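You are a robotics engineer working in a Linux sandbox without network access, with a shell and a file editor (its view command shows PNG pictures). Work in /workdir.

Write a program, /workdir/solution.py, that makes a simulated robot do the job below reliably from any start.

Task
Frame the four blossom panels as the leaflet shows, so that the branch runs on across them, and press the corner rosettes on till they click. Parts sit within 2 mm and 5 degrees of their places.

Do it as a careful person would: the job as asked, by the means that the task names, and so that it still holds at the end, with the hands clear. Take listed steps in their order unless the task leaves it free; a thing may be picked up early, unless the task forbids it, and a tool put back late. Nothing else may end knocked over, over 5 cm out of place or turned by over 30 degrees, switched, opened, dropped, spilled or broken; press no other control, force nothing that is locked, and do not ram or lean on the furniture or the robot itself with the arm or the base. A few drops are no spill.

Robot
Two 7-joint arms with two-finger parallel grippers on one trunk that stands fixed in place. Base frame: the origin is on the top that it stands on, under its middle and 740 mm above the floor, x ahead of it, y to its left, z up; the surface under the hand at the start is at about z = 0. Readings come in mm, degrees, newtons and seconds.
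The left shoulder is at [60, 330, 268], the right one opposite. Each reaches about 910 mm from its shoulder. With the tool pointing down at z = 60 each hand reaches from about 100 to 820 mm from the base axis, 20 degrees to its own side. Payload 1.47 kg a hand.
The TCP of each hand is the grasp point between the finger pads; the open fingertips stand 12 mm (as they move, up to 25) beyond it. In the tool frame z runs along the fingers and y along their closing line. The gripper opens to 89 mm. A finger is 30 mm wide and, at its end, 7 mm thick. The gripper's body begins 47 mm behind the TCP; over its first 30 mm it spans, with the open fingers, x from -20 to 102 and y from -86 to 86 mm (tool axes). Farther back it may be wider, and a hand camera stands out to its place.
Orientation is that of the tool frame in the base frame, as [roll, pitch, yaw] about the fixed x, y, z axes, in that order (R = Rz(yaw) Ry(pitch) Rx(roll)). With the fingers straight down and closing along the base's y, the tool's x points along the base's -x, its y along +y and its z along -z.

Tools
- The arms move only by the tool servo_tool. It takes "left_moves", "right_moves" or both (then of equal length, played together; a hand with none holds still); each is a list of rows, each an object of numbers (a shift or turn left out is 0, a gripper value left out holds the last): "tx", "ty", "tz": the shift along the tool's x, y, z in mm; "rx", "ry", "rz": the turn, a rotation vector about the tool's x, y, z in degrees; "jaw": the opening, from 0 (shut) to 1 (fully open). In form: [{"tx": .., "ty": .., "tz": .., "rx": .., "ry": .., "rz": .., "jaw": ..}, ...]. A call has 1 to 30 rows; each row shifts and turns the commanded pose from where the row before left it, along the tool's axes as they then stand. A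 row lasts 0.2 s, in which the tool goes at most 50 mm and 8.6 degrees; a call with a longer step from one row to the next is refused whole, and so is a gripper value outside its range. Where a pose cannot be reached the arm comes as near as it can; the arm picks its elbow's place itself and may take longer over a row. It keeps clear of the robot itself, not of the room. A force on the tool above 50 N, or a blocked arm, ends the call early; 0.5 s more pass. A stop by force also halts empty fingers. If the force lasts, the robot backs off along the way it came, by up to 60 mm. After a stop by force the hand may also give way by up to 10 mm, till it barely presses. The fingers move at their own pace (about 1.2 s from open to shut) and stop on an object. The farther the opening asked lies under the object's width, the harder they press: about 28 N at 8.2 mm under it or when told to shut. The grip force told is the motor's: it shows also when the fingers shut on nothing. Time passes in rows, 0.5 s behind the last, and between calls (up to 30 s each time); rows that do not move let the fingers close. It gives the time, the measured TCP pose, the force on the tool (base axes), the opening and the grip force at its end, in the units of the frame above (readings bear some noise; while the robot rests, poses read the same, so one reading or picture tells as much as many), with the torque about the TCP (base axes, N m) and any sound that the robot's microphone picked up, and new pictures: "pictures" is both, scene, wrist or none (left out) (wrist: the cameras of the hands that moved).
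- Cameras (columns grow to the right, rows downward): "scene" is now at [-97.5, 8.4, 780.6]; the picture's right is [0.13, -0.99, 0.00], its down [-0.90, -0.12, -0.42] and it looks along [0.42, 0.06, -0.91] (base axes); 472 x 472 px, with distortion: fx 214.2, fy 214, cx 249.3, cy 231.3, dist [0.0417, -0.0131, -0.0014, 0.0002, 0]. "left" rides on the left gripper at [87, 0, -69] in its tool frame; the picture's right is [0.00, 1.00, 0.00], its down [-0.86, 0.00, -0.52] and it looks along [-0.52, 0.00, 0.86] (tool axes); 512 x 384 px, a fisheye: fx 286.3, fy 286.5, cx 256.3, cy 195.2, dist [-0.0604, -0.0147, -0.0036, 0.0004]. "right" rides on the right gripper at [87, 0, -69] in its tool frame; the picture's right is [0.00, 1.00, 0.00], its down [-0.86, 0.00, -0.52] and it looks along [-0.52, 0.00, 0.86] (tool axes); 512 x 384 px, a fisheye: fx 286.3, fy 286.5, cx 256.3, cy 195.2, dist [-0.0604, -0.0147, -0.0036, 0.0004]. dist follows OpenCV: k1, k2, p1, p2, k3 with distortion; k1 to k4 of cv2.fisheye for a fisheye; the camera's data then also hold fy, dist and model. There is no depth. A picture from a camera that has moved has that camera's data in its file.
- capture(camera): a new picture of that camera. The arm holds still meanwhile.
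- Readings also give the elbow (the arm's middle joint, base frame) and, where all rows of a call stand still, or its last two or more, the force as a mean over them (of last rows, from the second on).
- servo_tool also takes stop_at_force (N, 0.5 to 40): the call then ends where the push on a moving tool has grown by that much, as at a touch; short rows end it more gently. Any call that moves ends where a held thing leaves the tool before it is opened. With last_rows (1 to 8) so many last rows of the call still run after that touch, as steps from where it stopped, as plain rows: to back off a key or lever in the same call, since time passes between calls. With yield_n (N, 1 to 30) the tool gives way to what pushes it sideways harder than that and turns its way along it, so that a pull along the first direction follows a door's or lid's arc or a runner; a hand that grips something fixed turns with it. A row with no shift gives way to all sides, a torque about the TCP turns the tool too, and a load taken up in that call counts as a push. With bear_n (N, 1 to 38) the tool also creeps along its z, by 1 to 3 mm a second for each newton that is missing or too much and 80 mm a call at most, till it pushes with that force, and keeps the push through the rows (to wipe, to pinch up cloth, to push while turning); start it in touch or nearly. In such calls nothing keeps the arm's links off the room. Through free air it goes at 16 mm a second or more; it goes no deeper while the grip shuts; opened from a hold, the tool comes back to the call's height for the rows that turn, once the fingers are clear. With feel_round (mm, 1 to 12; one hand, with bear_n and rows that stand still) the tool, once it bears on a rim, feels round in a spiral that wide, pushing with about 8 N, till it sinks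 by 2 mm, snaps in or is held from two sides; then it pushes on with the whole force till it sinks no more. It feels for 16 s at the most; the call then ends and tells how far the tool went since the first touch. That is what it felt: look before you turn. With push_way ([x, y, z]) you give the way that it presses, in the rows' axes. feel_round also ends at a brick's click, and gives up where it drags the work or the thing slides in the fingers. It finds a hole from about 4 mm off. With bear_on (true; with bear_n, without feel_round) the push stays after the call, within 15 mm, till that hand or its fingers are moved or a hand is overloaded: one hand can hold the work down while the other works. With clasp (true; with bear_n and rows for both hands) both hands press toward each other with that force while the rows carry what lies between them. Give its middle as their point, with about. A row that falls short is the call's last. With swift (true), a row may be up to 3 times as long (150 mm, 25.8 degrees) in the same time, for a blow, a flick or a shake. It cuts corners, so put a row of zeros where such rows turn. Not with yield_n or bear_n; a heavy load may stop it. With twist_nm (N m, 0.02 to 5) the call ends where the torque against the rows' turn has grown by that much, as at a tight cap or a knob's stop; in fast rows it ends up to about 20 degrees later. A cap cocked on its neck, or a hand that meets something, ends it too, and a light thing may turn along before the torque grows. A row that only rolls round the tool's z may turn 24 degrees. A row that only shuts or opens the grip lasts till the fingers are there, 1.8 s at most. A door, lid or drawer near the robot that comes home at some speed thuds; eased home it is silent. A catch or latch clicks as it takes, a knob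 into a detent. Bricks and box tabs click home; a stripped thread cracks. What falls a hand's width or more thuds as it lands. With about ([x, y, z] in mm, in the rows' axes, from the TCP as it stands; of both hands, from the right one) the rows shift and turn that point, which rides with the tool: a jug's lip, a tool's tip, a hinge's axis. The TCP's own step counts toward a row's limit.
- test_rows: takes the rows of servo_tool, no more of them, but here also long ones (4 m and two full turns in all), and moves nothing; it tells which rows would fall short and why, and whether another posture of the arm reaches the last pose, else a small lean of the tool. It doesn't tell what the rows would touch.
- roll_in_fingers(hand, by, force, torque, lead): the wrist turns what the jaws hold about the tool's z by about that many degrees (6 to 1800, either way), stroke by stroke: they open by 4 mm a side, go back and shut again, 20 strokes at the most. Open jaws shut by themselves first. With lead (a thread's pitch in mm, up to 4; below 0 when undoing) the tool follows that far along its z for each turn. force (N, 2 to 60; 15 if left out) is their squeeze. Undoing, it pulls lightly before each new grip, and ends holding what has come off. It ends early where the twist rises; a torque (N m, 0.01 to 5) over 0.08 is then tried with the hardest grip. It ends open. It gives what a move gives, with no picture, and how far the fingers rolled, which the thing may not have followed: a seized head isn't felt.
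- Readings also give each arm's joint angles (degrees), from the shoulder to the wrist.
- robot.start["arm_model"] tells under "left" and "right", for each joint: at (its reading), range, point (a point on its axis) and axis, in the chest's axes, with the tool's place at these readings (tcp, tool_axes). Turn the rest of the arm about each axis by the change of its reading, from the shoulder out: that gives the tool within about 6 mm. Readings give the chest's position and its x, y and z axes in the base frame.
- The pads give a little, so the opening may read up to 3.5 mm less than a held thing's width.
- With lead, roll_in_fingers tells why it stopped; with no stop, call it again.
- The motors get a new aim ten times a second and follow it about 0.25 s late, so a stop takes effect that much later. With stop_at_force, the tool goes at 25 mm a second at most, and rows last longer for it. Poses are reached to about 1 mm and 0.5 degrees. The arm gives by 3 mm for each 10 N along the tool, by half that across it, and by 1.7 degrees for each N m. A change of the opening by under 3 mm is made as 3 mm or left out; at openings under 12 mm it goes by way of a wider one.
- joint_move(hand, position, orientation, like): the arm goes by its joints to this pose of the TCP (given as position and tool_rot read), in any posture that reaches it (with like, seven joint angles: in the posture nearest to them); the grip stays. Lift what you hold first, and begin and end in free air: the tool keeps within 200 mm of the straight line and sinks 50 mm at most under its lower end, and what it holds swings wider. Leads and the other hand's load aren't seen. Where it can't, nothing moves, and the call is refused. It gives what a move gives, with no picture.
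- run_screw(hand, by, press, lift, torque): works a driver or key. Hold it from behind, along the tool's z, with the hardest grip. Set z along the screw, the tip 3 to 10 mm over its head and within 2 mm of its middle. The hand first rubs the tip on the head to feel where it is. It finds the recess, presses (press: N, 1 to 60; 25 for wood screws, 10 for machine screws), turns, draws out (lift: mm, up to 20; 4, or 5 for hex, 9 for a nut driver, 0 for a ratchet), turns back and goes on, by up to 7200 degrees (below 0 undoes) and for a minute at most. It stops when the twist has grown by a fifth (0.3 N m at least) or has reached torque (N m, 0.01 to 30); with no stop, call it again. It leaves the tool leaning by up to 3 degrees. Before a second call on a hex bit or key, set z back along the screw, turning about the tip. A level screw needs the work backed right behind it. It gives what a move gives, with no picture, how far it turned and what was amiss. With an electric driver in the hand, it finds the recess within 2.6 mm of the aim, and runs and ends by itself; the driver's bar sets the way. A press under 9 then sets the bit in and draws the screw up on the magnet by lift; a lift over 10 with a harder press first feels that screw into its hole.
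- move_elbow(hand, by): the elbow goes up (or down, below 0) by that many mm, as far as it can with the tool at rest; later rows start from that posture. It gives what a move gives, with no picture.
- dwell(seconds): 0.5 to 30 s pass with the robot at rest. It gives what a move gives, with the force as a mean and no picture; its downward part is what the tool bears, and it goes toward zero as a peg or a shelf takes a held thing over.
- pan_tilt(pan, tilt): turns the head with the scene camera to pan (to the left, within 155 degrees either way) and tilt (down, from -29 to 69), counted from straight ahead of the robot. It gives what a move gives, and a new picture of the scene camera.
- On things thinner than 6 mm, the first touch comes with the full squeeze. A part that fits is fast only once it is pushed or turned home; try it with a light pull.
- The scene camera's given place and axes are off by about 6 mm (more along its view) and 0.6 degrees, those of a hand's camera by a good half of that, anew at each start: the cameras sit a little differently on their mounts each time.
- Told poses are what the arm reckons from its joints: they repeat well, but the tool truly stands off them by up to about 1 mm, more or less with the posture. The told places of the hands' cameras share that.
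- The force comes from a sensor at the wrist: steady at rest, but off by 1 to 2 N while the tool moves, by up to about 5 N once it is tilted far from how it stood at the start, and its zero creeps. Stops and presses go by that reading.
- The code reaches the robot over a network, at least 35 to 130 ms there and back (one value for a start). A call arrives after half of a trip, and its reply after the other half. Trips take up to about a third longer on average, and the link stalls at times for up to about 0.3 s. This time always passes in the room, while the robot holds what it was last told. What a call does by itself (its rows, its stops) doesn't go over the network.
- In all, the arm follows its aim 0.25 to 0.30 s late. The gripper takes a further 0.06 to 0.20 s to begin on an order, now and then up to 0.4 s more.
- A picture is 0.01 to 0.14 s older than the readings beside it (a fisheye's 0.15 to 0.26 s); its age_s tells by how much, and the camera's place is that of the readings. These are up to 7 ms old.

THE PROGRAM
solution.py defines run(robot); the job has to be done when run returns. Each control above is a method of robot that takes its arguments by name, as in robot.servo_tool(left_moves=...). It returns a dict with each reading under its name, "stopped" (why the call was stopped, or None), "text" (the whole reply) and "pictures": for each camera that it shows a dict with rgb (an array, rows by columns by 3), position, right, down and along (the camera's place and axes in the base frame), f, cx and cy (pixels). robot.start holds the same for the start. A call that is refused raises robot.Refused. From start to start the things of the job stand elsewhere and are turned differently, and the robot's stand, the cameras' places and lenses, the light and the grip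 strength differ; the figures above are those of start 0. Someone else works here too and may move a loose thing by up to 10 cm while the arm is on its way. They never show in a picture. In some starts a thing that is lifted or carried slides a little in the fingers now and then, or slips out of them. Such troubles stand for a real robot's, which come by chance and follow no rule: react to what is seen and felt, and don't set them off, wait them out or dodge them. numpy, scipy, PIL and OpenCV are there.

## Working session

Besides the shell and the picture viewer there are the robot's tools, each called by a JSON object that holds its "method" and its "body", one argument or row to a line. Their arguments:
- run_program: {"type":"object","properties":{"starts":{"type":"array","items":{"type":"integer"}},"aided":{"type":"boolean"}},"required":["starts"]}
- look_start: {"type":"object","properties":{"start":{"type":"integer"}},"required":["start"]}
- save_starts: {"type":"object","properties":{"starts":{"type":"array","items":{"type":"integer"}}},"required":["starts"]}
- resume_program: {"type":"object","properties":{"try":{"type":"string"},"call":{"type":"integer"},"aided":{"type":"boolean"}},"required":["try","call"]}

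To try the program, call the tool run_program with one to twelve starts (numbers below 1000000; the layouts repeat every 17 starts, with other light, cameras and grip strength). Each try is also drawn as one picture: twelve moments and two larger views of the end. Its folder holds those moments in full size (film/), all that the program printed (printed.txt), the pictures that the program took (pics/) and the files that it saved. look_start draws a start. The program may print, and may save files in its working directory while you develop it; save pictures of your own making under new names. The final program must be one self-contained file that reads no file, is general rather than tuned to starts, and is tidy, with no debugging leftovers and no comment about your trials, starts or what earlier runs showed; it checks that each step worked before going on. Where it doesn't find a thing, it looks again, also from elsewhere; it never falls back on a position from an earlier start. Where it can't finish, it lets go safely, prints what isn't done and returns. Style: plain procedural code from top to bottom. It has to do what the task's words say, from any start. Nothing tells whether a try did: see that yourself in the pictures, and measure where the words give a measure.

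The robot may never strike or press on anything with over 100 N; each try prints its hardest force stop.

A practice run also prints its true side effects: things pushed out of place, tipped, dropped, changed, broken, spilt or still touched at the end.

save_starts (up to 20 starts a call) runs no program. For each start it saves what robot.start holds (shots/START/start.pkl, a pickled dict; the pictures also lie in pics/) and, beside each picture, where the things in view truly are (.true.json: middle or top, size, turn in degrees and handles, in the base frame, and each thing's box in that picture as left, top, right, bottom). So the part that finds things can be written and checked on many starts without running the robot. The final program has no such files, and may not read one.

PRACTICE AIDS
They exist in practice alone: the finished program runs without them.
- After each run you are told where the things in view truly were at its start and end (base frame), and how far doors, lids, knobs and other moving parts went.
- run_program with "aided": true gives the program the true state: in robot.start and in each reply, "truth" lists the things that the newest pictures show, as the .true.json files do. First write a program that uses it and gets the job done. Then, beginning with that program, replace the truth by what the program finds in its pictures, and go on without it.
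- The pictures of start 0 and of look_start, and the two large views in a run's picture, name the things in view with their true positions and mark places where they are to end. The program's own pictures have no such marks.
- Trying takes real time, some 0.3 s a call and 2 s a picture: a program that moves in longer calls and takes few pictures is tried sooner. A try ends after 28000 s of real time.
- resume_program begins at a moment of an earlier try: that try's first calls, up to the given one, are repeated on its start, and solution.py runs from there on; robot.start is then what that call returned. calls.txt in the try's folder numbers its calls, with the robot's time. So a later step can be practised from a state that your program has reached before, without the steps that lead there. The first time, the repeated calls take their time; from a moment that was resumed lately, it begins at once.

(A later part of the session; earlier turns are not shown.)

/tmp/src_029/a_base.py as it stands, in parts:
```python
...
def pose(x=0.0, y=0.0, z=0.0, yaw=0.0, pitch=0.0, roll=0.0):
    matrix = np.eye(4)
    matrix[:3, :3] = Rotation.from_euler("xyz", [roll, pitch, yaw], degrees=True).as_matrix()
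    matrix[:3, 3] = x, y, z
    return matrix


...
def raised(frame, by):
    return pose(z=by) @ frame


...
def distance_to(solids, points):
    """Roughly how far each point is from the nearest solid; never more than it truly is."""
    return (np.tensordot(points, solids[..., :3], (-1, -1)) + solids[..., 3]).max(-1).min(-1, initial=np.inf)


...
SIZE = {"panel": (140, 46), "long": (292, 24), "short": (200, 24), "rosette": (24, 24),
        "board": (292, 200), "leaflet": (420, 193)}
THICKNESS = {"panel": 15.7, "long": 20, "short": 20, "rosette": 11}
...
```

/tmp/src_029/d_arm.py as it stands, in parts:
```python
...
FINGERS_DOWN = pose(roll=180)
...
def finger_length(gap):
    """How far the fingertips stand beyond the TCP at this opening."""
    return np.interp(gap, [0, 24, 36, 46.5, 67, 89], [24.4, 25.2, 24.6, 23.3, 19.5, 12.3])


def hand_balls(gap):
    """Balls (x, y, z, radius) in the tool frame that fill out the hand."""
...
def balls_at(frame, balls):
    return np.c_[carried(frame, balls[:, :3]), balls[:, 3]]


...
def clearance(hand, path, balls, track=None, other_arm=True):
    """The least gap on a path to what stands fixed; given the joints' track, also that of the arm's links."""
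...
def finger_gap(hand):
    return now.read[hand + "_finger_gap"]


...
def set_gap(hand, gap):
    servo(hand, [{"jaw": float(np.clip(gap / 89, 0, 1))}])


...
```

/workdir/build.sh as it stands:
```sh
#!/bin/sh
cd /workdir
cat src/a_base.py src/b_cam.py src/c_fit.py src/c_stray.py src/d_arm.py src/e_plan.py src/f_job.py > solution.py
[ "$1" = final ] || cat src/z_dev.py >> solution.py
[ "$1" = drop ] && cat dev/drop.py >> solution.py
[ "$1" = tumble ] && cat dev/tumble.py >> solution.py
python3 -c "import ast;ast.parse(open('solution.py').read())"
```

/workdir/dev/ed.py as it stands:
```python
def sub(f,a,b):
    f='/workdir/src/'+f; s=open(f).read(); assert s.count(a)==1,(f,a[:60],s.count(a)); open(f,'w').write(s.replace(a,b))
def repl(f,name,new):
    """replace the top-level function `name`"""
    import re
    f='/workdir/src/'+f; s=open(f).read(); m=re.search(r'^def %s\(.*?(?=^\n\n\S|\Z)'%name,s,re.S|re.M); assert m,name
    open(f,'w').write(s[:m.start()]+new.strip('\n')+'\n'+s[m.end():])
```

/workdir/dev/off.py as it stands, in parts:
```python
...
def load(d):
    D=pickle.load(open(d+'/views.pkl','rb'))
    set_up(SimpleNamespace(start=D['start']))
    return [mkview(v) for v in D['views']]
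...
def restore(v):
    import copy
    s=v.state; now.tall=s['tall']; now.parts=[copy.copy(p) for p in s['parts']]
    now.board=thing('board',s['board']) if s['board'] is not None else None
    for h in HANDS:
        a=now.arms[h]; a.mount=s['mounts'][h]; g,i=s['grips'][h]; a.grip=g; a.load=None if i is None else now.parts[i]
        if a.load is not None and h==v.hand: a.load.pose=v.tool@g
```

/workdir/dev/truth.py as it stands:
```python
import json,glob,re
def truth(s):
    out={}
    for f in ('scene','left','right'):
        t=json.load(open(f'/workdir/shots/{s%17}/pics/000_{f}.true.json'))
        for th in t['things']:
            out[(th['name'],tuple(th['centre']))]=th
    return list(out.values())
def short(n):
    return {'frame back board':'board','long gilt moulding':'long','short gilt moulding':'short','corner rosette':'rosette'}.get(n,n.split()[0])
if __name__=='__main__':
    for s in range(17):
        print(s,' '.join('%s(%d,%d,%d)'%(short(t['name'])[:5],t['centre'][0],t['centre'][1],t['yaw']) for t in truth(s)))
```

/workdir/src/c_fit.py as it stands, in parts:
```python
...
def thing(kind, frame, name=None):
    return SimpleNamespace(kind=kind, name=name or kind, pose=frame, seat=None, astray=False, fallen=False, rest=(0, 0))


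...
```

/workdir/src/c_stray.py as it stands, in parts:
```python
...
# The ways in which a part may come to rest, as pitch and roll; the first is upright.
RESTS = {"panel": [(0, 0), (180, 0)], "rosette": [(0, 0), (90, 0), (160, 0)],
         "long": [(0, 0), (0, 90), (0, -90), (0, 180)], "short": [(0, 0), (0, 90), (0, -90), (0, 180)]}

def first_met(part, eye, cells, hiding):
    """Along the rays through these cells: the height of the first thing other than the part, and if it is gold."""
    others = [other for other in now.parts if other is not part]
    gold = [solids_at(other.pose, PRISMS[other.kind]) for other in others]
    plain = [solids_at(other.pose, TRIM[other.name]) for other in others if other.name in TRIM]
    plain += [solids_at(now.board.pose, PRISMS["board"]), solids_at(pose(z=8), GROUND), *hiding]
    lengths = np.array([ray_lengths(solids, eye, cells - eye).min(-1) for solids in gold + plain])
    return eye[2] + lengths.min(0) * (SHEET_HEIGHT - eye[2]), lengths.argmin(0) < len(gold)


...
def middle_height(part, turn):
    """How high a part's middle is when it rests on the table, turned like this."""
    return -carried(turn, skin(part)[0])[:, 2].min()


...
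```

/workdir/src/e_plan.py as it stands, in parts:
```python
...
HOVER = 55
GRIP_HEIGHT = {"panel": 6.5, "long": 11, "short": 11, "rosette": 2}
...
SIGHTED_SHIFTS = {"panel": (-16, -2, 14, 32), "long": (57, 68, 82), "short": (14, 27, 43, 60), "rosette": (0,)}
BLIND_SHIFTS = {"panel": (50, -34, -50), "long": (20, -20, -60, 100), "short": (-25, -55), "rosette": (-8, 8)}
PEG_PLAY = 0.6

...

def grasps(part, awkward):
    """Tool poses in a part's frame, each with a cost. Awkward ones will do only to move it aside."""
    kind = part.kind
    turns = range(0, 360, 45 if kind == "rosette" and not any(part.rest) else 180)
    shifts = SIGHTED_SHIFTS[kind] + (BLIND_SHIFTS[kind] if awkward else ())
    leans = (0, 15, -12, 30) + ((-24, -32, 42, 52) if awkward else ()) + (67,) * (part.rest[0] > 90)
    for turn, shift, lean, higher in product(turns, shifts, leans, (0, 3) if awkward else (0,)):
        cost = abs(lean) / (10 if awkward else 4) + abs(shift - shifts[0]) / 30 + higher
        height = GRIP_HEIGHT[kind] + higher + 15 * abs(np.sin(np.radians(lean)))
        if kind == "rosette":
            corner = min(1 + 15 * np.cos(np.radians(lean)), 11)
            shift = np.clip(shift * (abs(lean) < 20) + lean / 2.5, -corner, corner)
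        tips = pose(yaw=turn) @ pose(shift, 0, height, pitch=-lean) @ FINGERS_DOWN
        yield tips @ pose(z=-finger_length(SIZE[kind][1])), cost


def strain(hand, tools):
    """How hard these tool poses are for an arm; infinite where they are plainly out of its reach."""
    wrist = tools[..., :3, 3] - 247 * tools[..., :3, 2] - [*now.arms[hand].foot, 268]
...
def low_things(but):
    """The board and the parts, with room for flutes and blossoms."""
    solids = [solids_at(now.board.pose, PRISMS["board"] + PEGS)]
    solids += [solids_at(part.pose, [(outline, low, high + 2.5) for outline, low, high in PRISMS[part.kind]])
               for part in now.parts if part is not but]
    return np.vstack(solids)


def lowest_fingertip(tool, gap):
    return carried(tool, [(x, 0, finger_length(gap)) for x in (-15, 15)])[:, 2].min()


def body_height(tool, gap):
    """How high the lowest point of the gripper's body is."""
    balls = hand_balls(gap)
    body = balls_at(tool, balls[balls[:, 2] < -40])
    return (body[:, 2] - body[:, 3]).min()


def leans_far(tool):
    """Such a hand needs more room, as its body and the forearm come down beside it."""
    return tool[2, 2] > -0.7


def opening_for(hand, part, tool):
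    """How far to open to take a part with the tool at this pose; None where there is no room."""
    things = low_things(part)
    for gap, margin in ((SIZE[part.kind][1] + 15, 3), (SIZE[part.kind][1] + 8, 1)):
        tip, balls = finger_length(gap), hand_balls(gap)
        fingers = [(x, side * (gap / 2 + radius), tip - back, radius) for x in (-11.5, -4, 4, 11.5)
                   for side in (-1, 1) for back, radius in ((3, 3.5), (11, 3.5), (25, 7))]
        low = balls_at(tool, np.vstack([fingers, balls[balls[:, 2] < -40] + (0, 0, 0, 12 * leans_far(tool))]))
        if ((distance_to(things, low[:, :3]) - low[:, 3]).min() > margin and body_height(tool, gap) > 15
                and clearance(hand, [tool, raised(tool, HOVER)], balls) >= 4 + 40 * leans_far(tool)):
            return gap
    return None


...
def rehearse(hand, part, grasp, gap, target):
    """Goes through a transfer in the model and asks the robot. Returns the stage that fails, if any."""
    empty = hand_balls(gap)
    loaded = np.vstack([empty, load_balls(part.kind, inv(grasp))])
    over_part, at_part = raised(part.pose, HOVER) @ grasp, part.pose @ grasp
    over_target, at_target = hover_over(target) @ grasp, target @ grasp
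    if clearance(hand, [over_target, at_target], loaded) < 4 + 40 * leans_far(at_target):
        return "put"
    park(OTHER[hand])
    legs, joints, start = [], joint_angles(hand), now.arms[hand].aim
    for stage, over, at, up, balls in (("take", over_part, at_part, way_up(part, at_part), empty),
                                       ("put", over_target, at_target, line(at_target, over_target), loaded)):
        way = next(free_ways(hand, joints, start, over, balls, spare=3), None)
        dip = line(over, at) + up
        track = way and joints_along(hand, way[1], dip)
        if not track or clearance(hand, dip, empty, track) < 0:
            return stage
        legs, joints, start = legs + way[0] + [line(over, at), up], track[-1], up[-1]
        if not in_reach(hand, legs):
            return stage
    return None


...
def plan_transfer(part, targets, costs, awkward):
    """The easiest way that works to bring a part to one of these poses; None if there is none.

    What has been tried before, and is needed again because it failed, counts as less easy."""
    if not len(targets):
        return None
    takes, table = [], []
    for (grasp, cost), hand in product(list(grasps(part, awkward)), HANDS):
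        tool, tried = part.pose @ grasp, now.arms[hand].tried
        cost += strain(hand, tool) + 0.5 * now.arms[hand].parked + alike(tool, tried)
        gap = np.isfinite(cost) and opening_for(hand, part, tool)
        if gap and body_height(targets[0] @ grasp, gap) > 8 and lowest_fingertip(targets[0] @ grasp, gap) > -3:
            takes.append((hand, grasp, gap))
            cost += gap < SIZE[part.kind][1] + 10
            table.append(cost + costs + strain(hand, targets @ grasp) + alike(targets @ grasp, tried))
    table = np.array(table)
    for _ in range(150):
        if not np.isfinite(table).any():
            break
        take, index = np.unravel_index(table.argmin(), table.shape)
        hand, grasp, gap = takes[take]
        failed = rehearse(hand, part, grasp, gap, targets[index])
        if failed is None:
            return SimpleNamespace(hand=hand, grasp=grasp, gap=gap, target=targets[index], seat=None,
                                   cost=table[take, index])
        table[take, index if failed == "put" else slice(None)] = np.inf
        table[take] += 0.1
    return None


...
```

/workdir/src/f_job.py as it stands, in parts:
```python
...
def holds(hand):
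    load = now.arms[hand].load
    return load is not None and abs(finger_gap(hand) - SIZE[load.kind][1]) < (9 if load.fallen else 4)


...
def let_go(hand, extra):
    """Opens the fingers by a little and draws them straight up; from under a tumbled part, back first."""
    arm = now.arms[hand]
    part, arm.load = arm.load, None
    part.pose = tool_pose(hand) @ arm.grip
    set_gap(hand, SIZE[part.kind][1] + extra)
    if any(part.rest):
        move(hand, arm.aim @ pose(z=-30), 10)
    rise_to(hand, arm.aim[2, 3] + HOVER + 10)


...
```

```bash
cd /workdir && cp solution.py /tmp/solution_033.py && rm -rf /tmp/src_033 && cp -r src /tmp/src_033 && ./build.sh && echo "MOST_STEPS, MOST_TROUBLES = 34, 3" >> solution.py && cat dev/off.py dev/loc.py dev/ed.py && awk 'NR%100==0' runs/033_start219/calls.txt | tr '\n' ';'
```

```text
import sys,pickle,time,glob; sys.path.insert(0,'/workdir'); sys.path.insert(0,'/workdir/dev')
import solution as S
from solution import *
from truth import truth, short
np.set_printoptions(suppress=True,linewidth=200,precision=2)
class View(SimpleNamespace):
    def __getattr__(s,n):
        if n!='tint': raise AttributeError(n)
        s.tint=tint_of(smoothed(s.lens)); return s.tint
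def mkview(v):
    v=View(**v)
    if now.arms[v.hand].table_tint is None: now.arms[v.hand].table_tint=table_tint(v.tint)
    return v
def load(d):
    D=pickle.load(open(d+'/views.pkl','rb'))
    set_up(SimpleNamespace(start=D['start']))
    return [mkview(v) for v in D['views']]
def true_pose(t):
    n=short(t['name']); yaw=t['yaw']; c=np.array(t['centre'],float)
    if n in BLOSSOMS:
        yaw+=90; d={'blue':2.5,'red':-.5}.get(n,0); c[:2]+=d*np.array([np.cos(np.radians(yaw)),np.sin(np.radians(yaw))])
    return n,c,yaw+22.5*(n=='rosette')
def errs(s,things):
    out=[]
    for p in things:
        c=[true_pose(t) for t in truth(s)]; c=[t for t in c if t[0]==p.name]
        n,c,yaw=min(c,key=lambda t:norm(t[1][:2]-p.pose[:2,3]))
        per={'rosette':45,'panel':360}.get(p.kind,180)
        out.append('%s %.1f/%.0f q%.2f'%(n[:4],norm(c[:2]-p.pose[:2,3]),(yaw_of(p.pose)-yaw+per/2)%per-per/2,getattr(p,'quality',0))+(' m%.2f,%.2f'%tuple(sorted(p.matches.values())[:-3:-1]) if hasattr(p,'matches') else ''))
    return ' | '.join(out)
def overlay(view,items,reach=2,sc=2,fingers=False):
    im=cv2.resize(np.clip(view.lens['rgb']*1.3,0,255).astype(np.uint8),None,fx=sc,fy=sc,interpolation=cv2.INTER_CUBIC)
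    if fingers:
        x,y=np.meshgrid(np.arange(-1.5,1.5,.01),np.arange(-1,1,.01)); C=camera_of(view); r=np.dstack([x,y,0*x+1]).reshape(-1,3)@C[:3,:3].T
        hit=ray_lengths(finger_solids(view),C[:3,3],r).min(1)<1e9
        for u in project(view.lens,C,C[:3,3]+r[hit])[0]: cv2.circle(im,tuple(((u+.5)*sc-.5).round().astype(int)),0,(0,160,255),-1)
    for it in items:
        m=edge_marks(view,it,reach); u0=m.pixels-m.shift[:,None]*m.normal
        for u,f,s in zip(u0,m.found,m.shift):
            cv2.circle(im,tuple((((u+.5)*sc-.5)*8).round().astype(int)),10,(0,255,255) if f and abs(s)<1.3 else (255,0,255),-1,cv2.LINE_AA,3)
    return im[::-1,::-1]
def sheet(ims,cols=2,out='/workdir/dev/a.png'):
    ims=list(ims)
    while len(ims)%cols: ims.append(ims[0]*0)
    cv2.imwrite(out,np.vstack([np.hstack(ims[i:i+cols]) for i in range(0,len(ims),cols)])[...,::-1])
def restore(v):
    import copy
    s=v.state; now.tall=s['tall']; now.parts=[copy.copy(p) for p in s['parts']]
    now.board=thing('board',s['board']) if s['board'] is not None else None
    for h in HANDS:
        a=now.arms[h]; a.mount=s['mounts'][h]; g,i=s['grips'][h]; a.grip=g; a.load=None if i is None else now.parts[i]
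        if a.load is not None and h==v.hand: a.load.pose=v.tool@g
# usage: loc.py GLOB : re-runs locate on saved cases and compares with the truth
from off import *
def case(f):
    D=pickle.load(open(f,'rb')); set_up(SimpleNamespace(start=D['start']))
    for h in HANDS: now.arms[h].table_tint=D['tints'][h]
    views=[mkview(v) for v in D['views']]; restore(views[-1]); p=strays()[0]
    fit(now.board,views,BOARD_NEARBY,12); known=[q for q in now.parts if q is not p]
    T={tuple(t['centre']):t for v in views for t in v.read.get('truth',[]) if short(t['name'])==p.name}
    T=[t for t in T.values() if all(norm(np.array(t['centre'][:2])-q.pose[:2,3])>7 or q.name!=p.name for q in known)]
    return p,views,min(T,key=lambda t:norm(np.array(t['centre'][:2])-p.pose[:2,3])) if T else None
if __name__=='__main__':
  for f in sorted(f for g in sys.argv[1:] for f in glob.glob('dev/cases/%s*'%g)):
    p,views,t=case(f); p.rest=(0,0); t0=time.time(); ok=locate(p,p.pose,views,55,0.015); P=p.pose@pose(z=THICKNESS[p.kind]/2)@pose(0,0,0,0,*p.rest); c=carried(P,[0,0,{'rosette':2,'panel':1.4}.get(p.kind,0)])
    tilt=np.degrees(np.arccos(P[2,2]))
    s='%s %s %s %.0fs'%(f[10:-4],'ok' if ok else 'NO',round(ok,2),time.time()-t0)
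    if t: s+=' err %s tilt %.0f true %s z0 %.0f %s'%((c-t['centre']).round(),tilt,t['tilt'],t['foot_top_z'][0],'<<<' if abs(tilt-t['tilt'])>45 else '')
    print(s,getattr(now,'dbg2',''),flush=True)
def sub(f,a,b):
    f='/workdir/src/'+f; s=open(f).read(); assert s.count(a)==1,(f,a[:60],s.count(a)); open(f,'w').write(s.replace(a,b))
def repl(f,name,new):
    """replace the top-level function `name`"""
    import re
    f='/workdir/src/'+f; s=open(f).read(); m=re.search(r'^def %s\(.*?(?=^\n\n\S|\Z)'%name,s,re.S|re.M); assert m,name
    open(f,'w').write(s[:m.start()]+new.strip('\n')+'\n'+s[m.end():])
100 175.2 s servo_tool;200 306.9 s servo_tool;300 446.4 s servo_tool;400 648.4 s test_rows;500 836.9 s joint_move;600 1036.8 s test_rows;700 1233.8 s test_rows;800 1428.6 s joint_move;900 1626.4 s servo_tool;1000 1820.2 s joint_move;1100 2011.4 s servo_tool;1200 2206.0 s servo_tool;1300 2398.6 s test_rows;1400 2601.3 s servo_tool;1500 2796.8 s servo_tool;1600 3000.9 s servo_tool;1700 3219.7 s servo_tool;1800 3427.8 s joint_move;1900 3633.3 s test_rows;2000 3827.6 s servo_tool;2100 4036.1 s joint_move;2200 4249.2 s servo_tool;2300 4459.5 s servo_tool;2400 4671.9 s test_rows;2500 4862.7 s servo_tool;2600 5072.1 s servo_tool;2700 5283.9 s servo_tool;2800 5491.9 s servo_tool;
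```

{"method": "run_program", "body": {
  "starts": [219,7793],
  "aided": true
}}

```text
start 219: the program ran to its end; ended at 1034 s after 699 calls; force stops 0; side effects: none; picture: runs/034_start219/film.png
truly, at the start (base frame, mm): frame back board middle [341.0, -5.0, 20.0], turned 95.0 degrees; white blossom panel middle [531.0, -380.0, 9.0], turned -176.0 degrees; pink blossom panel middle [391.0, -473.0, 9.0], turned 73.0 degrees; red blossom panel middle [502.0, -66.0, 9.0], turned 9.0 degrees; blue blossom panel middle [353.0, -299.0, 9.0], turned -63.0 degrees; long gilt moulding middle [351.0, 207.0, 10.0], turned 3.0 degrees; short gilt moulding middle [397.0, 327.0, 10.0], turned 0.0 degrees; long gilt moulding middle [400.0, 274.0, 10.0], turned 0.0 degrees; short gilt moulding middle [366.0, 390.0, 10.0], turned 178.0 degrees; corner rosette middle [232.0, -442.0, 8.0], turned 106.0 degrees; corner rosette middle [129.0, -18.0, 8.0], turned 51.0 degrees; corner rosette middle [529.0, -233.0, 8.0], turned -69.0 degrees; corner rosette middle [478.0, -194.0, 8.0], turned -89.0 degrees; leaflet middle [667.0, 84.0, 133.0], turned -91.0 degrees
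truly, at the end (base frame, mm): frame back board middle [341.0, -5.0, 20.0], turned 95.0 degrees; white blossom panel middle [333.0, 88.0, 18.0], turned -85.0 degrees; pink blossom panel middle [339.0, 26.0, 18.0], turned -85.0 degrees; red blossom panel middle [344.0, -36.0, 18.0], turned -85.0 degrees; blue blossom panel middle [346.0, -98.0, 18.0], turned -85.0 degrees; long gilt moulding middle [253.0, -12.0, 22.0], turned -85.0 degrees; short gilt moulding middle [330.0, 129.0, 22.0], turned -175.0 degrees; long gilt moulding middle [429.0, 3.0, 22.0], turned 95.0 degrees; short gilt moulding middle [352.0, -138.0, 22.0], turned -175.0 degrees; corner rosette middle [440.0, -131.0, 40.0], turned -174.0 degrees; corner rosette middle [418.0, 136.0, 40.0], turned 95.0 degrees; corner rosette middle [264.0, -146.0, 40.0], turned -40.0 degrees; corner rosette middle [242.0, 121.0, 40.0], turned -40.0 degrees
Trouble: stopped in row 5 (left hand): the held thing left the tool; the commanded pose is now the measured one
Trouble: stopped in row 4 (left hand): the held thing left the tool; the commanded pose is now the measured one
 1034 v126 END cpu 82 {'panel': 4, 'long': 2, 'short': 2, 'rosette': 4}

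start 7793: the program ran to its end; ended at 790 s after 575 calls; force stops 0; side effects: none; picture: runs/034_start7793/film.png
truly, at the start (base frame, mm): frame back board middle [236.0, -114.0, 20.0], turned 153.0 degrees; white blossom panel middle [668.0, -325.0, 9.0], turned 80.0 degrees; pink blossom panel middle [253.0, -321.0, 9.0], turned -80.0 degrees; red blossom panel middle [458.0, -376.0, 9.0], turned 76.0 degrees; blue blossom panel middle [190.0, -489.0, 9.0], turned 166.0 degrees; long gilt moulding middle [389.0, 90.0, 10.0], turned -8.0 degrees; short gilt moulding middle [357.0, 235.0, 10.0], turned -2.0 degrees; long gilt moulding middle [388.0, 160.0, 10.0], turned 4.0 degrees; short gilt moulding middle [274.0, 385.0, 10.0], turned -134.0 degrees; corner rosette middle [446.0, -286.0, 8.0], turned 33.0 degrees; corner rosette middle [294.0, -480.0, 8.0], turned 82.0 degrees; corner rosette middle [271.0, -403.0, 8.0], turned -9.0 degrees; corner rosette middle [263.0, -543.0, 8.0], turned -142.0 degrees; leaflet middle [659.0, 16.0, 133.0], turned -90.0 degrees
truly, at the end (base frame, mm): frame back board middle [236.0, -114.0, 20.0], turned 153.0 degrees; white blossom panel middle [154.0, -72.0, 18.0], turned -27.0 degrees; pink blossom panel middle [209.0, -100.0, 18.0], turned -27.0 degrees; red blossom panel middle [264.0, -128.0, 18.0], turned -27.0 degrees; blue blossom panel middle [318.0, -159.0, 18.0], turned -27.0 degrees; long gilt moulding middle [277.0, -36.0, 22.0], turned -27.0 degrees; short gilt moulding middle [356.0, -175.0, 22.0], turned -117.0 degrees; long gilt moulding middle [197.0, -193.0, 22.0], turned -27.0 degrees; short gilt moulding middle [116.0, -53.0, 22.0], turned 63.0 degrees; corner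 rosette middle [157.0, 25.0, 40.0], turned 109.0 degrees; corner rosette middle [77.0, -132.0, 40.0], turned 153.0 degrees; corner rosette middle [316.0, -254.0, 40.0], turned 19.0 degrees; corner rosette middle [396.0, -97.0, 40.0], turned -71.0 degrees
  790 v95 END cpu 37 {'panel': 4, 'long': 2, 'short': 2, 'rosette': 4}
```

```bash
cd /workdir && cat runs/033_start219/pics/1000*.json 2>/dev/null | head -30; ls runs/033_start219/pics/*.png | sed 's/.*\///;s/.png//' | sort -n | tr '\n' ' ' | sed 's/_left/L/g;s/_right/R/g' | cut -c1-2200; python3 - <<'EOF'
import json,glob
f=sorted(glob.glob('/workdir/runs/033_start219/pics/*_right.json'))[5]
print(open(f).read())
EOF
sed -n 395,470p runs/033_start219/calls.txt | awk '{printf "%s:%s:%s ",$1,$2,substr($4,1,2)}'
```

```text
000L 000R 000_scene 012L 016L 019L 024L 029L 039R 042R 048R 051R 056R 066R 071R 075R 087L 093L 099L 118R 126R 130R 133R 140R 144R 152R 161R 165R 167R 175R 178R 187R 195R 199R 201R 207R 210R 221R 228R 233R 235R 238R 242R 251R 259R 263R 265R 274R 277R 292L 300L 304L 306L 315L 318L 329L 337L 347L 350L 355L 366R 370R 374R 409L 412L 417L 428R 432R 437R 472L 475L 479L 491R 495R 499R 526R 530R 534R 544L 548L 552L 580L 583L 588L 599R 603R 606R 633R 636R 639R 650L 654L 658L 687L 690L 694L 706R 710R 713R 740R 744R 747R 757L 761L 765L 793L 796L 800L 812R 816R 820R 849R 852R 856R 866L 870L 874L 908R 912R 915R 925L 930L 934L 961L 964L 968L 980R 984R 988R 1015R 1020R 1024R 1034L 1038L 1042L 1070L 1073L 1077L 1088R 1092R 1096R 1123R 1127R 1130R 1140L 1144L 1148L 1177L 1180L 1184L 1195R 1199R 1202R 1229R 1234R 1237R 1247L 1251L 1255L 1283L 1286L 1290L 1302R 1306R 1309R 1336R 1340R 1343R 1354L 1358L 1362L 1389L 1392L 1396L 1407R 1412R 1416R 1445R 1449R 1452R 1462L 1466L 1470L 1504R 1507R 1510R 1520L 1523L 1527L 1561R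 1564R 1567R 1577L 1580L 1584L 1617R 1620R 1623R 1634L 1637L 1641L 1668R 1671R 1675R 1685L 1688L 1692L 1727R 1730R 1734R 1744L 1747L 1751L 1784R 1787R 1791R 1801L 1804L 1808L 1840R 1843R 1847R 1857L 1860L 1864L 1898R 1901R 1904R 1914L 1917L 1921L 1953R 1956R 1960R 1971L 1974L 1978L 2009R 2012R 2015R 2025L 2028L 2032L 2064R 2067R 2070R 2080L 2083L 2087L 2117R 2120R 2123R 2133L 2136L 2140L 2175R 2178R 2182R 2192L 2195L 2199L 2232R 2235R 2238R 2248L 2251L 2255L 2287R 2290R 2293R 2303L 2306L 2310L 2341R 2344R 2347R 2357L 2360L 2364L 2398R 2401R 2404R 2414L 2417L 2421L 2454R 2457R 2460R 2470L 2473L 2477L 2509R 2512R 2515R 2525L 2528L 2532L 2563R 2566R 2569R 2579L 2582L 2586L 2618R 2621R 2624R 2634L 2637L 2641L 2672R 2675R 2678R 2688L 2691L 2695L 2728R 2731R 2734R 2745L 2748L 2752L 2783R 2786R 2789R 2799L 2802L 2806L 2837R 2840R 2843R 2853L 2856L 2860L 
{"position": [238.5, -690.8, 431.9], "right": [0.3405, -0.9402, 0.0021], "down": [-0.9387, -0.3398, 0.058], "along": [-0.0538, -0.0217, -0.9983], "f": 286.3, "cx": 256.3, "cy": 195.2, "fy": 286.5, "dist": [-0.0604, -0.0147, -0.0036, 0.0004], "model": "fisheye", "age_s": 0.197}
395:644.5:se 396:646.3:jo 397:646.5:te 398:646.6:te 399:648.3:se 400:648.4:te 401:652.7:se 402:654.8:se 403:655.9:se 404:657.6:jo 405:658.7:se 406:658.9:te 407:659.0:te 408:660.7:se 409:666.8:se 410:668.3:se 411:670.0:se 412:670.1:te 413:671.0:se 414:671.9:se 415:673.2:se 416:678.0:se 417:679.3:se 418:680.6:se 419:681.6:se 420:683.3:se 421:683.5:te 422:684.4:se 423:687.7:se 424:688.5:se 425:688.7:te 426:692.2:se 427:693.1:se 428:693.2:te 429:696.7:se 430:698.1:jo 431:699.0:se 432:699.1:te 433:700.8:se 434:704.8:se 435:707.2:jo 436:708.1:se 437:708.3:te 438:715.8:se 439:717.9:se 440:719.5:se 441:721.5:jo 442:722.4:se 443:722.6:te 444:726.0:se 445:727.4:jo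 446:728.3:se 447:728.5:te 448:732.0:se 449:733.2:jo 450:734.1:se 451:753.8:te 452:753.9:te 453:755.6:se 454:755.7:te 455:761.4:se 456:762.5:se 457:764.0:jo 458:765.3:se 459:765.4:te 460:765.6:te 461:766.6:se 462:772.7:se 463:774.2:se 464:775.9:se 465:776.0:te 466:777.2:se 467:778.5:se 468:783.0:se 469:784.7:se 470:786.2:se 
```

```bash
cd /workdir && cat > dev/pm.py <<'EOF'
# usage: pm.py RUN cols scale names... : montage of a try's own pictures
import sys,cv2,numpy as np,glob
run,cols,sc=sys.argv[1],int(sys.argv[2]),float(sys.argv[3]); ims=[]
for n in sys.argv[4:]:
    f=glob.glob('/workdir/runs/%s/pics/%03d_*.png'%(run,int(n)))[0]
    im=cv2.resize(np.clip(cv2.imread(f)*1.3,0,255).astype(np.uint8),None,fx=sc,fy=sc,interpolation=cv2.INTER_CUBIC).copy()
    cv2.putText(im,f.split('/')[-1][:-4],(5,20),0,.6,(0,255,255),2); ims.append(im)
while len(ims)%cols: ims.append(ims[0]*0)
cv2.imwrite('/workdir/dev/a.png',np.vstack([np.hstack(ims[i:i+cols]) for i in range(0,len(ims),cols)]))
EOF
python3 dev/pm.py 033_start219 3 1.0 355 366 370 409 412 417 472 475 479 526 530 534
```

```text
(no output)
```

View /workdir/dev/a.png

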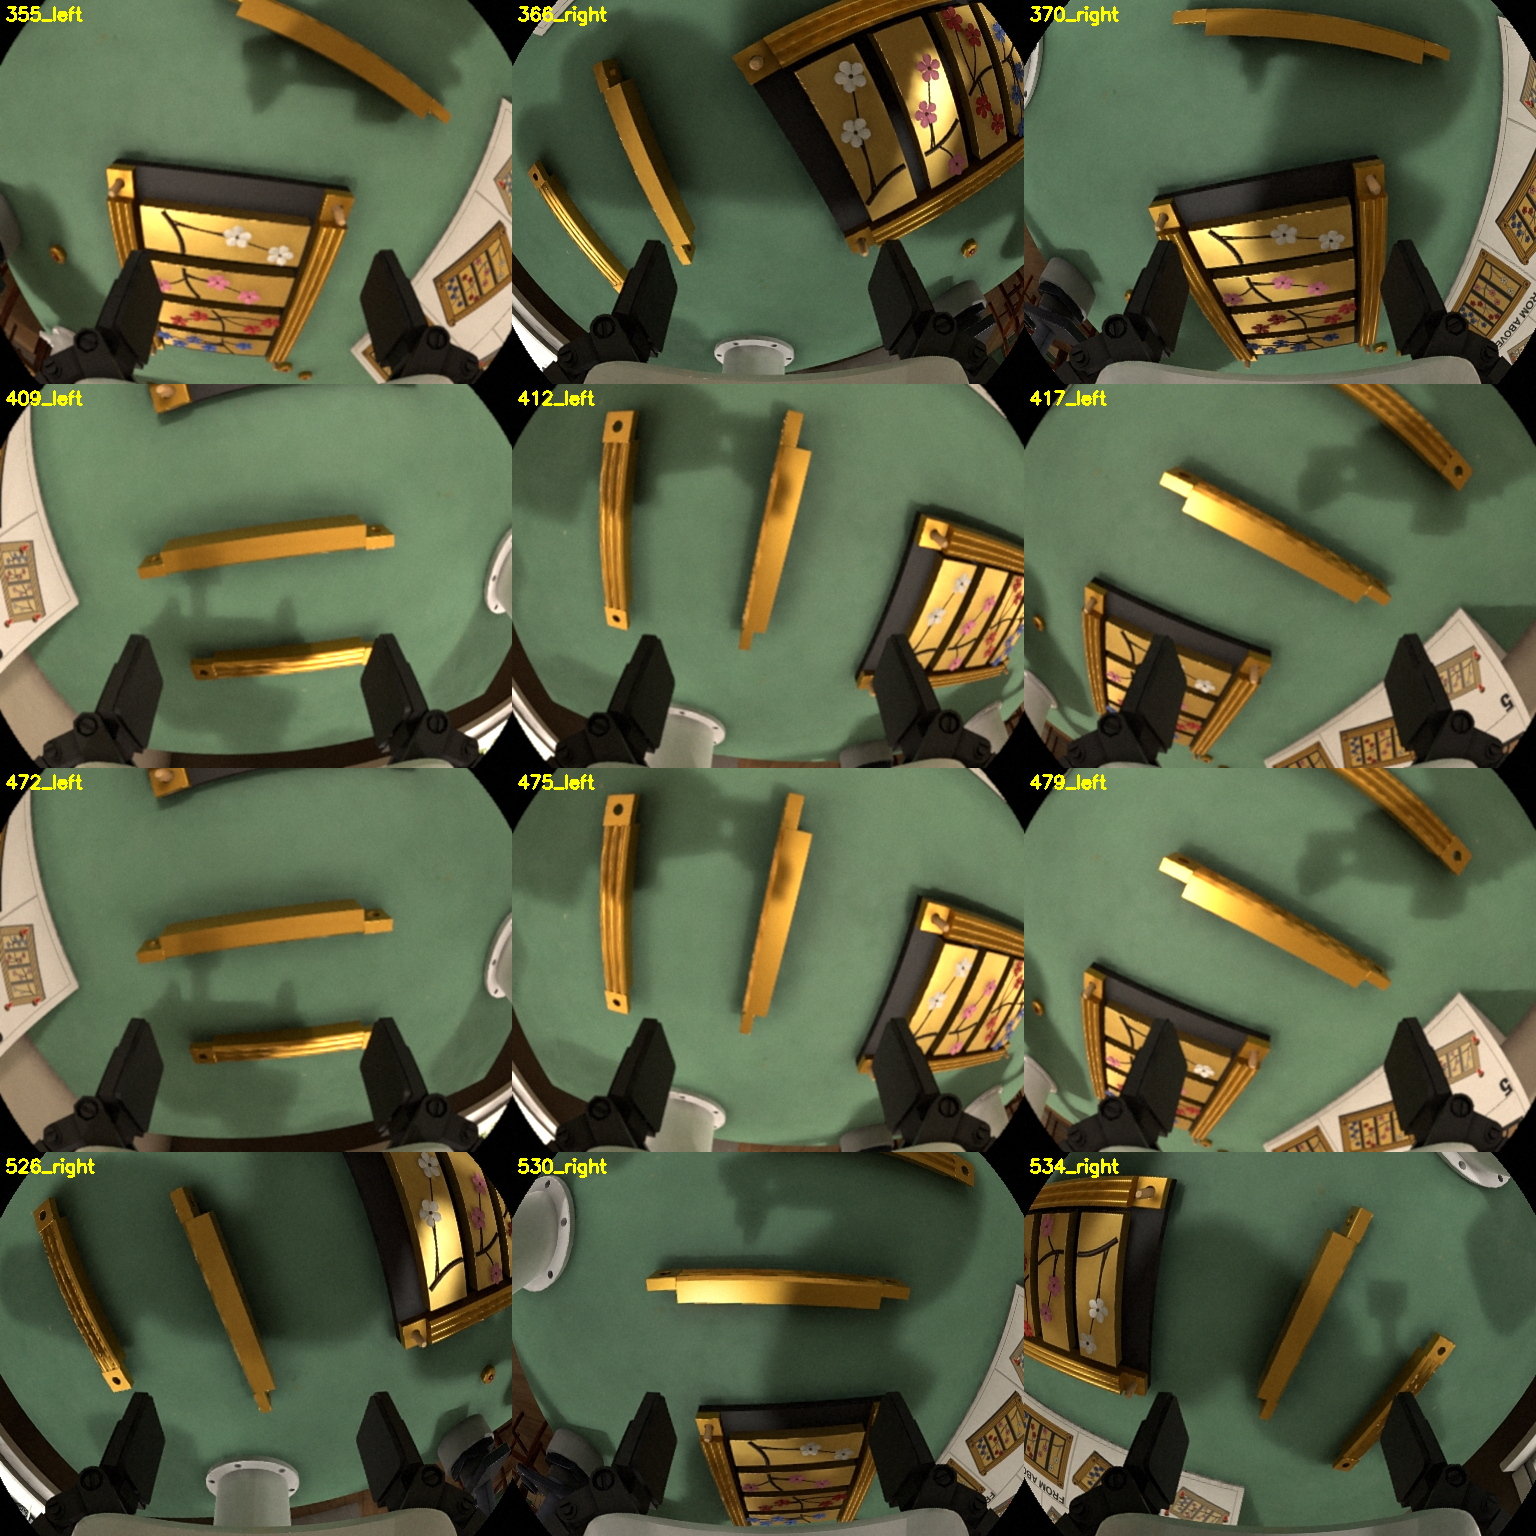

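```bash
cd /workdir && export PYTHONPATH=dev:$PYTHONPATH && cat > dev/t9.py <<'EOF'
from off import *
V=load('runs/034_start219'); 
v=[v for v in V if v.state['board'] is not None and sum(p.seat is not None for p in v.state['parts'])==6][0]; restore(v)
for kind in ('short','long','panel'):
  part=thing(kind,pose(380,200,0,5)); part.rest=(0,90)
  for ang in (35,40,45,50,57):
    tumble,turn=pose(roll=90),pose(roll=-ang)
    h=middle_height(part,turn@tumble)+2
    tipped=raised(turn,h)@pose(z=-middle_height(part,tumble))
    L=[(body_height(tipped@g,39),lowest_fingertip(tipped@g,39),c) for g,c in grasps(part,True)]
    L=np.array(L); i=L[:,0].argmax()
    print(kind,ang,'best body height',L[i],'mid',middle_height(part,tumble),h)
print(hand_balls(39))
EOF
python3 dev/t9.py
```

```text
short 35 best body height [42.11 19.97  4.2 ] mid 12.000000000000002 17.55732268042842
short 40 best body height [34.1  19.87  6.5 ] mid 12.000000000000002 17.611145748711756
short 45 best body height [25.69 19.63  6.5 ] mid 12.000000000000002 17.546158571579866
short 50 best body height [16.95 19.26  4.2 ] mid 12.000000000000002 17.362855740691053
short 57 best body height [ 4.29 18.52  5.5 ] mid 12.000000000000002 16.91028742659154
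long 35 best body height [42.11 19.97  5.43] mid 12.000000000000002 17.557053684989512
long 40 best body height [34.1  19.87  8.1 ] mid 12.000000000000002 17.610844294669654
long 45 best body height [25.69 19.63  5.43] mid 12.000000000000002 17.54582695318185
long 50 best body height [16.95 19.26  5.43] mid 12.000000000000002 17.362496481753375
long 57 best body height [ 4.29 18.52  6.77] mid 12.000000000000002 16.909894107509327
panel 35 best body height [35.69 13.56  4.2 ] mid 23.0 25.309002677166262
panel 40 best body height [27.87 13.64  4.2 ] mid 23.0 24.633044360098
panel 45 best body height [19.7  13.64  4.2 ] mid 23.0 23.78483490924356
panel 50 best body height [11.24 13.55  5.33] mid 23.0 22.77082971068681
panel 57 best body height [-0.96 13.27  4.8 ] mid 23.0 21.08760967219568
[[   0.      0.   -132.     54.  ]
 [   0.      0.   -180.     48.  ]
 [   0.      0.   -235.     50.  ]
 [  90.      0.    -72.     27.  ]
 [  58.      0.    -98.     28.  ]
 [  -9.    -23.5    17.23    7.  ]
 [   9.    -23.5    17.23    7.  ]
 [   0.    -25.5   -15.     17.  ]
 [   0.    -48.65  -60.     20.  ]
 [   0.    -18.    -64.     22.  ]
 [ -15.    -26.    -94.     26.  ]
 [  15.    -26.    -94.     26.  ]
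 [  -9.     23.5    17.23    7.  ]
 [   9.     23.5    17.23    7.  ]
 [   0.     25.5   -15.     17.  ]
 [   0.     48.65  -60.     20.  ]
 [   0.     18.    -64.     22.  ]
 [ -15.     26.    -94.     26.  ]
 [  15.     26.    -94.     26.  ]]
```

```bash
cd /workdir && export PYTHONPATH=dev:$PYTHONPATH && python3 - <<'EOF'
from ed import *
sub('c_stray.py','''RESTS = {"panel": [(0, 0), (180, 0)], "rosette": [(0, 0), (90, 0), (160, 0)],''','''RESTS = {"panel": [(0, 0), (0, 90), (0, -90), (180, 0)], "rosette": [(0, 0), (90, 0), (160, 0)],''')
sub('c_stray.py','''def first_met(''','''def width_of(part):
    """How wide a part is, as it lies."""
    return THICKNESS[part.kind] if abs(part.rest[1]) == 90 else SIZE[part.kind][1]


def first_met(''')
sub('f_job.py','abs(finger_gap(hand) - SIZE[load.kind][1])','abs(finger_gap(hand) - width_of(load))')
sub('f_job.py','set_gap(hand, SIZE[part.kind][1] + extra)','set_gap(hand, width_of(part) + extra)')
repl('e_plan.py','grasps','''
def grasps(part, awkward):
    """Tool poses in a part's frame, each with a cost. Awkward ones will do only to move it aside."""
    kind, width, face_down = part.kind, width_of(part), part.rest[0] > 90
    turns = range(0, 360, 45 if kind == "rosette" and not any(part.rest) else 180)
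    shifts = SIGHTED_SHIFTS[kind] + (BLIND_SHIFTS[kind] if awkward else ())
    if face_down and kind == "panel":
        shifts = END_SHIFTS
    leans = (0, 15, -12, 30) + ((-24, -32, 42, 52) if awkward else ()) + (67,) * face_down
    for turn, shift, lean, higher in product(turns, shifts, leans, (0, 3) if awkward else (0,)):
        cost = abs(lean) / (10 if awkward else 4) + abs(shift - shifts[0]) / 30 + higher
        height = GRIP_HEIGHT[kind] + (SIZE[kind][1] - width) / 2 + higher + 15 * abs(np.sin(np.radians(lean)))
        if kind == "rosette":
            corner = min(1 + 15 * np.cos(np.radians(lean)), 11)
            shift = np.clip(shift * (abs(lean) < 20) + lean / 2.5, -corner, corner)
        tips = pose(yaw=turn) @ pose(shift, 0, height, pitch=-lean) @ FINGERS_DOWN
        yield tips @ pose(z=-finger_length(width)), cost
''')
sub('e_plan.py','PEG_PLAY = 0.6','''# A panel that lies on its face is taken by one end and tipped over the other.
END_SHIFTS = (-40,)
PEG_PLAY = 0.6''')
repl('e_plan.py','opening_for','''
def body_gap(things, tool, gap):
    """How far the gripper's body is from these things."""
    balls = hand_balls(gap)
    body = balls_at(tool, balls[balls[:, 2] < -40])
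    return (distance_to(things, body[:, :3]) - body[:, 3]).min() - 12 * leans_far(tool)


def opening_for(hand, part, tool):
    """How far to open to take a part with the tool at this pose; None where there is no room."""
    things = low_things(part)
    for gap, margin in ((width_of(part) + 15, 3), (width_of(part) + 8, 1)):
        fingers = balls_at(tool, np.array([
            (x, side * (gap / 2 + radius), finger_length(gap) - back, radius) for x in (-11.5, -4, 4, 11.5)
            for side in (-1, 1) for back, radius in ((3, 3.5), (11, 3.5), (25, 7))]))
        room = min((distance_to(things, fingers[:, :3]) - fingers[:, 3]).min(), body_gap(things, tool, gap))
        if (room > margin and body_height(tool, gap) > 15
                and clearance(hand, [tool, raised(tool, HOVER)], hand_balls(gap)) >= 4 + 40 * leans_far(tool)):
            return gap
    return None
''')
sub('e_plan.py','''    if clearance(hand, [over_target, at_target], loaded) < 4 + 40 * leans_far(at_target):
        return "put"
''','''    if clearance(hand, [over_target, at_target], loaded) < 4 + 40 * leans_far(at_target):
        return "put"
    if leans_far(at_target) and body_gap(low_things(part), at_target, gap) < 3:
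        return "put"
''')
sub('e_plan.py','body_height(targets[0] @ grasp, gap) > 8','body_height(targets[0] @ grasp, gap) > 8')
sub('e_plan.py','cost += gap < SIZE[part.kind][1] + 10','cost += gap < width_of(part) + 10')
EOF
grep -n "SIZE\[" src/*.py | cut -c1-150; ls runs/033_start7793/pics/*.png | sed 's/.*\///;s/.png//' | sort -n | tr '\n' ' ' | sed 's/_left/L/g;s/_right/R/g' | cut -c1-500; sed -n 108,140p runs/033_start7793/calls.txt | tr '\n' ';'; cat dev/sim.py dev/all.sh
```

```text
src/c_fit.py:220:    length, width = SIZE[kind]
src/c_fit.py:242:    return (abs(local) < np.array(SIZE[item.kind]) / 2 + margin).all(-1)
src/c_fit.py:252:        score[covered(cells, found[-1], SIZE[kind][1] / 2 - 2)] = -9
src/c_stray.py:14:    return THICKNESS[part.kind] if abs(part.rest[1]) == 90 else SIZE[part.kind][1]
src/c_stray.py:49:    size = np.array([*SIZE[part.kind], THICKNESS[part.kind]])
src/c_stray.py:107:            gain += (shown * weight).sum(1) / np.prod(SIZE[part.kind]) / len(sheets)
src/d_arm.py:29:    length, width = SIZE[kind]
src/d_arm.py:106:    length, depth = SIZE["leaflet"]
src/e_plan.py:38:        height = GRIP_HEIGHT[kind] + (SIZE[kind][1] - width) / 2 + higher + 15 * abs(np.sin(np.radians(lean)))
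src/e_plan.py:177:    length, width = SIZE[part.kind]
src/e_plan.py:194:    loaded = np.vstack([hand_balls(SIZE[kind][1] + 8), load_balls(kind, inv(grasp))])
src/f_job.py:18:    length, width = SIZE[part.kind]
src/f_job.py:156:    tilt = np.degrees(depth / (SIZE[arm.load.kind][0] - 48))
000L 000R 000_scene 009L 013L 017L 021L 025L 032R 035R 040R 045R 050R 058R 061R 067R 081L 084L 088L 105R 113R 126R 129R 134R 145L 148L 155L 159L 163L 167L 171L 180R 183R 187R 192R 196R 203R 207R 211R 247L 250L 254L 266R 270R 274R 281R 284R 288R 291R 296R 305L 309L 313L 316L 320L 337R 341R 345R 351R 355R 359R 368L 372L 380L 384L 387L 391L 394L 402R 405R 409R 412R 416R 423R 426R 430R 443L 447L 458R 463R 467R 473R 476R 481R 485R 489R 497L 500L 504L 509L 512L 523L 536R 540R 544R 550R 555R 559R 568L 
108 165.3 s test_rows;109 168.8 s servo_tool;110 170.1 s joint_move;111 170.9 s servo_tool;112 171.0 s test_rows;113 172.7 s servo_tool;114 178.1 s servo_tool;115 178.9 s servo_tool;116 179.0 s test_rows;117 185.7 s servo_tool;118 188.3 s servo_tool;119 190.1 s joint_move;120 190.9 s servo_tool;121 191.0 s test_rows;122 194.4 s servo_tool;123 195.3 s servo_tool;124 204.7 s servo_tool;125 204.8 s test_rows;126 206.4 s servo_tool;127 212.4 s servo_tool;128 214.2 s joint_move;129 215.0 s servo_tool;130 215.1 s test_rows;131 217.1 s servo_tool;132 217.9 s servo_tool;133 218.0 s test_rows;134 220.0 s servo_tool;135 221.6 s joint_move;136 222.4 s servo_tool;137 222.5 s test_rows;138 224.7 s servo_tool;139 225.8 s joint_move;140 226.7 s servo_tool;"""kinematic stand-in for planner tests: no vision, no contact"""
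from off import *
import copy
def jit(s): return pickle.load(open(f'/workdir/shots/{s%17}/start.pkl','rb'))
class Fake:
    Refused=RuntimeError
    def __init__(s,st): s.start=st; s.q={h:np.array(st[h+'_joint angles'],float) for h in HANDS}; s.gap={h:89. for h in HANDS}; s.t=0; s.aim={}; s.bad=0
    def reply(s):
        r=dict(stopped=None,text='',clock=s.t,heard='snap'); r['chest position']=s.start['chest position']
        for h in HANDS:
            T=s.aim.get(h,now.arms[h].aim); r[h+'_position']=T[:3,3].copy(); r[h+'_tool_rot']=Rotation.from_matrix(T[:3,:3]).as_euler('xyz',degrees=True)
            r[h+'_joint angles']=s.q[h]; r[h+'_finger_gap']=s.gap[h]; r[h+'_ft_force']=[0,0,0]
        return r
    def servo_tool(s,**k):
        h=[h for h in HANDS if h+'_moves' in k][0]; T=s.aim.get(h,now.arms[h].aim)
        for r in k[h+'_moves']:
            T=T@from_step(np.array([r.get(n,0.) for n in ('tx','ty','tz','rx','ry','rz')])); s.t+=.2
            tr=joints_along(h,s.q[h],[T])
            if tr is None: s.bad+=1; LOG.append(("bad",h,s.q[h].round(),0,to_polar(h,T).round(),[0],"bad")) if s.bad==1 else 0
            else: s.q[h]=tr[0]
            if now.arms[h].load is not None and now.arms[h].grip is not None: s.top=max(getattr(s,'top',0),(T@now.arms[h].grip)[2,3]); s.high=getattr(s,'high',0)+((T@now.arms[h].grip)[2,3]>75)
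            if 'jaw' in r: s.gap[h]=r['jaw']*89 if r['jaw']>0 or not s.closing else s.closing
        s.aim[h]=T; s.t+=.5
        return s.reply()
    def test_rows(s,**k): return dict(text='ok')
    def joint_move(s,hand,position,orientation,like):
        s.q[hand]=np.array(like); return s.reply()
    def move_elbow(s,hand,by):
        T=s.aim.get(hand,now.arms[hand].aim); q=s.q[hand]
        for i in range(120):
            tool,pts,ax=arm_at(hand,q); J=np.c_[np.cross(ax,tool[:3,3]-pts)/300,ax]; n=np.linalg.svd(J.T)[2][-1]
            rise=np.cross(ax[:3],pts[3]-pts[:3])[:,2]@n[:3]
            if abs(rise)<3: break
            tr=joints_along(hand,q+n*np.clip(rise/4,-3,3),[T])
            if tr is None: break
            q=tr[0]
        s.q[hand]=q
        return s.reply()
def setup(s,rng=None):
    st=jit(s); R=Fake(st); R.closing=0; set_up(R)
    things=[]
    for t in truth(s):
        n,c,yaw=true_pose(t)
        kind='panel' if n in BLOSSOMS else n
        things.append(thing(kind,pose(c[0],c[1],0,yaw),n))
    now.board=[t for t in things if t.kind=='board'][0]
    if now.board.pose[:3,1]@now.table[:3,1]<0: now.board.pose=now.board.pose@pose(yaw=180)
    now.leaflet=leaflet_solid([t for t in things if t.kind=='leaflet'][0].pose); now.tall=np.vstack([now.tall,now.leaflet])
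    now.parts=[t for t in things if t.kind in COUNT]
    return R
LOG=[]
def patch():
    S.look=lambda h: SimpleNamespace(hand=h,tool=tool_pose(h),gap=finger_gap(h))
    S.fit=lambda *a,**k: 1.0
    S.fit_loose=lambda *a,**k: 1.0; S.visible_edges=lambda *a:(np.ones(30),)
    S.name_panel=lambda *a: 1.0
    S.find_board=S.find_parts=S.calibrate=lambda *a: None
    tk=S.take
    def take(part,plan):
        now.robot.closing=SIZE[part.kind][1]
        a,b=to_polar(plan.hand,part.pose@plan.grasp),to_polar(plan.hand,plan.target@plan.grasp)
        LOG.append((part.name,part.pose[:2,3].round(),plan.hand,plan.gap,a[:5].round(),b[:5].round(),'relay' if plan.target[2,3]<5 else ''))
        if len(LOG)>30: raise KeyError('loop')
        r=tk(part,plan); now.robot.closing=0
        if not r: LOG[-1]=LOG[-1][:-1]+(LOG[-1][-1]+" REDO "+str(joint_angles(plan.hand).round()),)
        return r
    S.take=take
    pr=S.press; S.press=lambda p,f:(p[2],pr(p,f)[1])
    S.off_seat=lambda *a:(0,0)
if __name__=='__main__':
    patch()
    for s in map(int,sys.argv[1:]):
        R=setup(s); LOG.clear(); t=time.time(); msg=''
        try:
            for h in HANDS: rise_to(h,330)
            nv=len(survey(0)),len(close_views(now.board.pose,0))
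            for kind,count in COUNT.items():
                while len(seated(kind))<count: advance(kind)
        except (Trouble,KeyError) as e: msg='FAIL %r'%e
        print(s,nv,'cpu %.0f sim %.0f bad %d'%(time.time()-t,R.t,R.bad),'top %.0f high rows %d'%(R.top,R.high),msg)
        for l in LOG[:8 if 'loop' in msg else 30] + (LOG[-2:] if 'loop' in msg else []):
            if l[-1] or abs(l[4][4])>5 or max(l[4][0],l[5][0])>640: print('    ',*l)
(python3 dev/sim.py 0 1 2 3 4 5 6 7 8 > /tmp/a.txt 2>&1 &  python3 dev/sim.py 9 10 11 12 13 14 15 16 > /tmp/b.txt 2>&1; wait); cat /tmp/a.txt /tmp/b.txt
```

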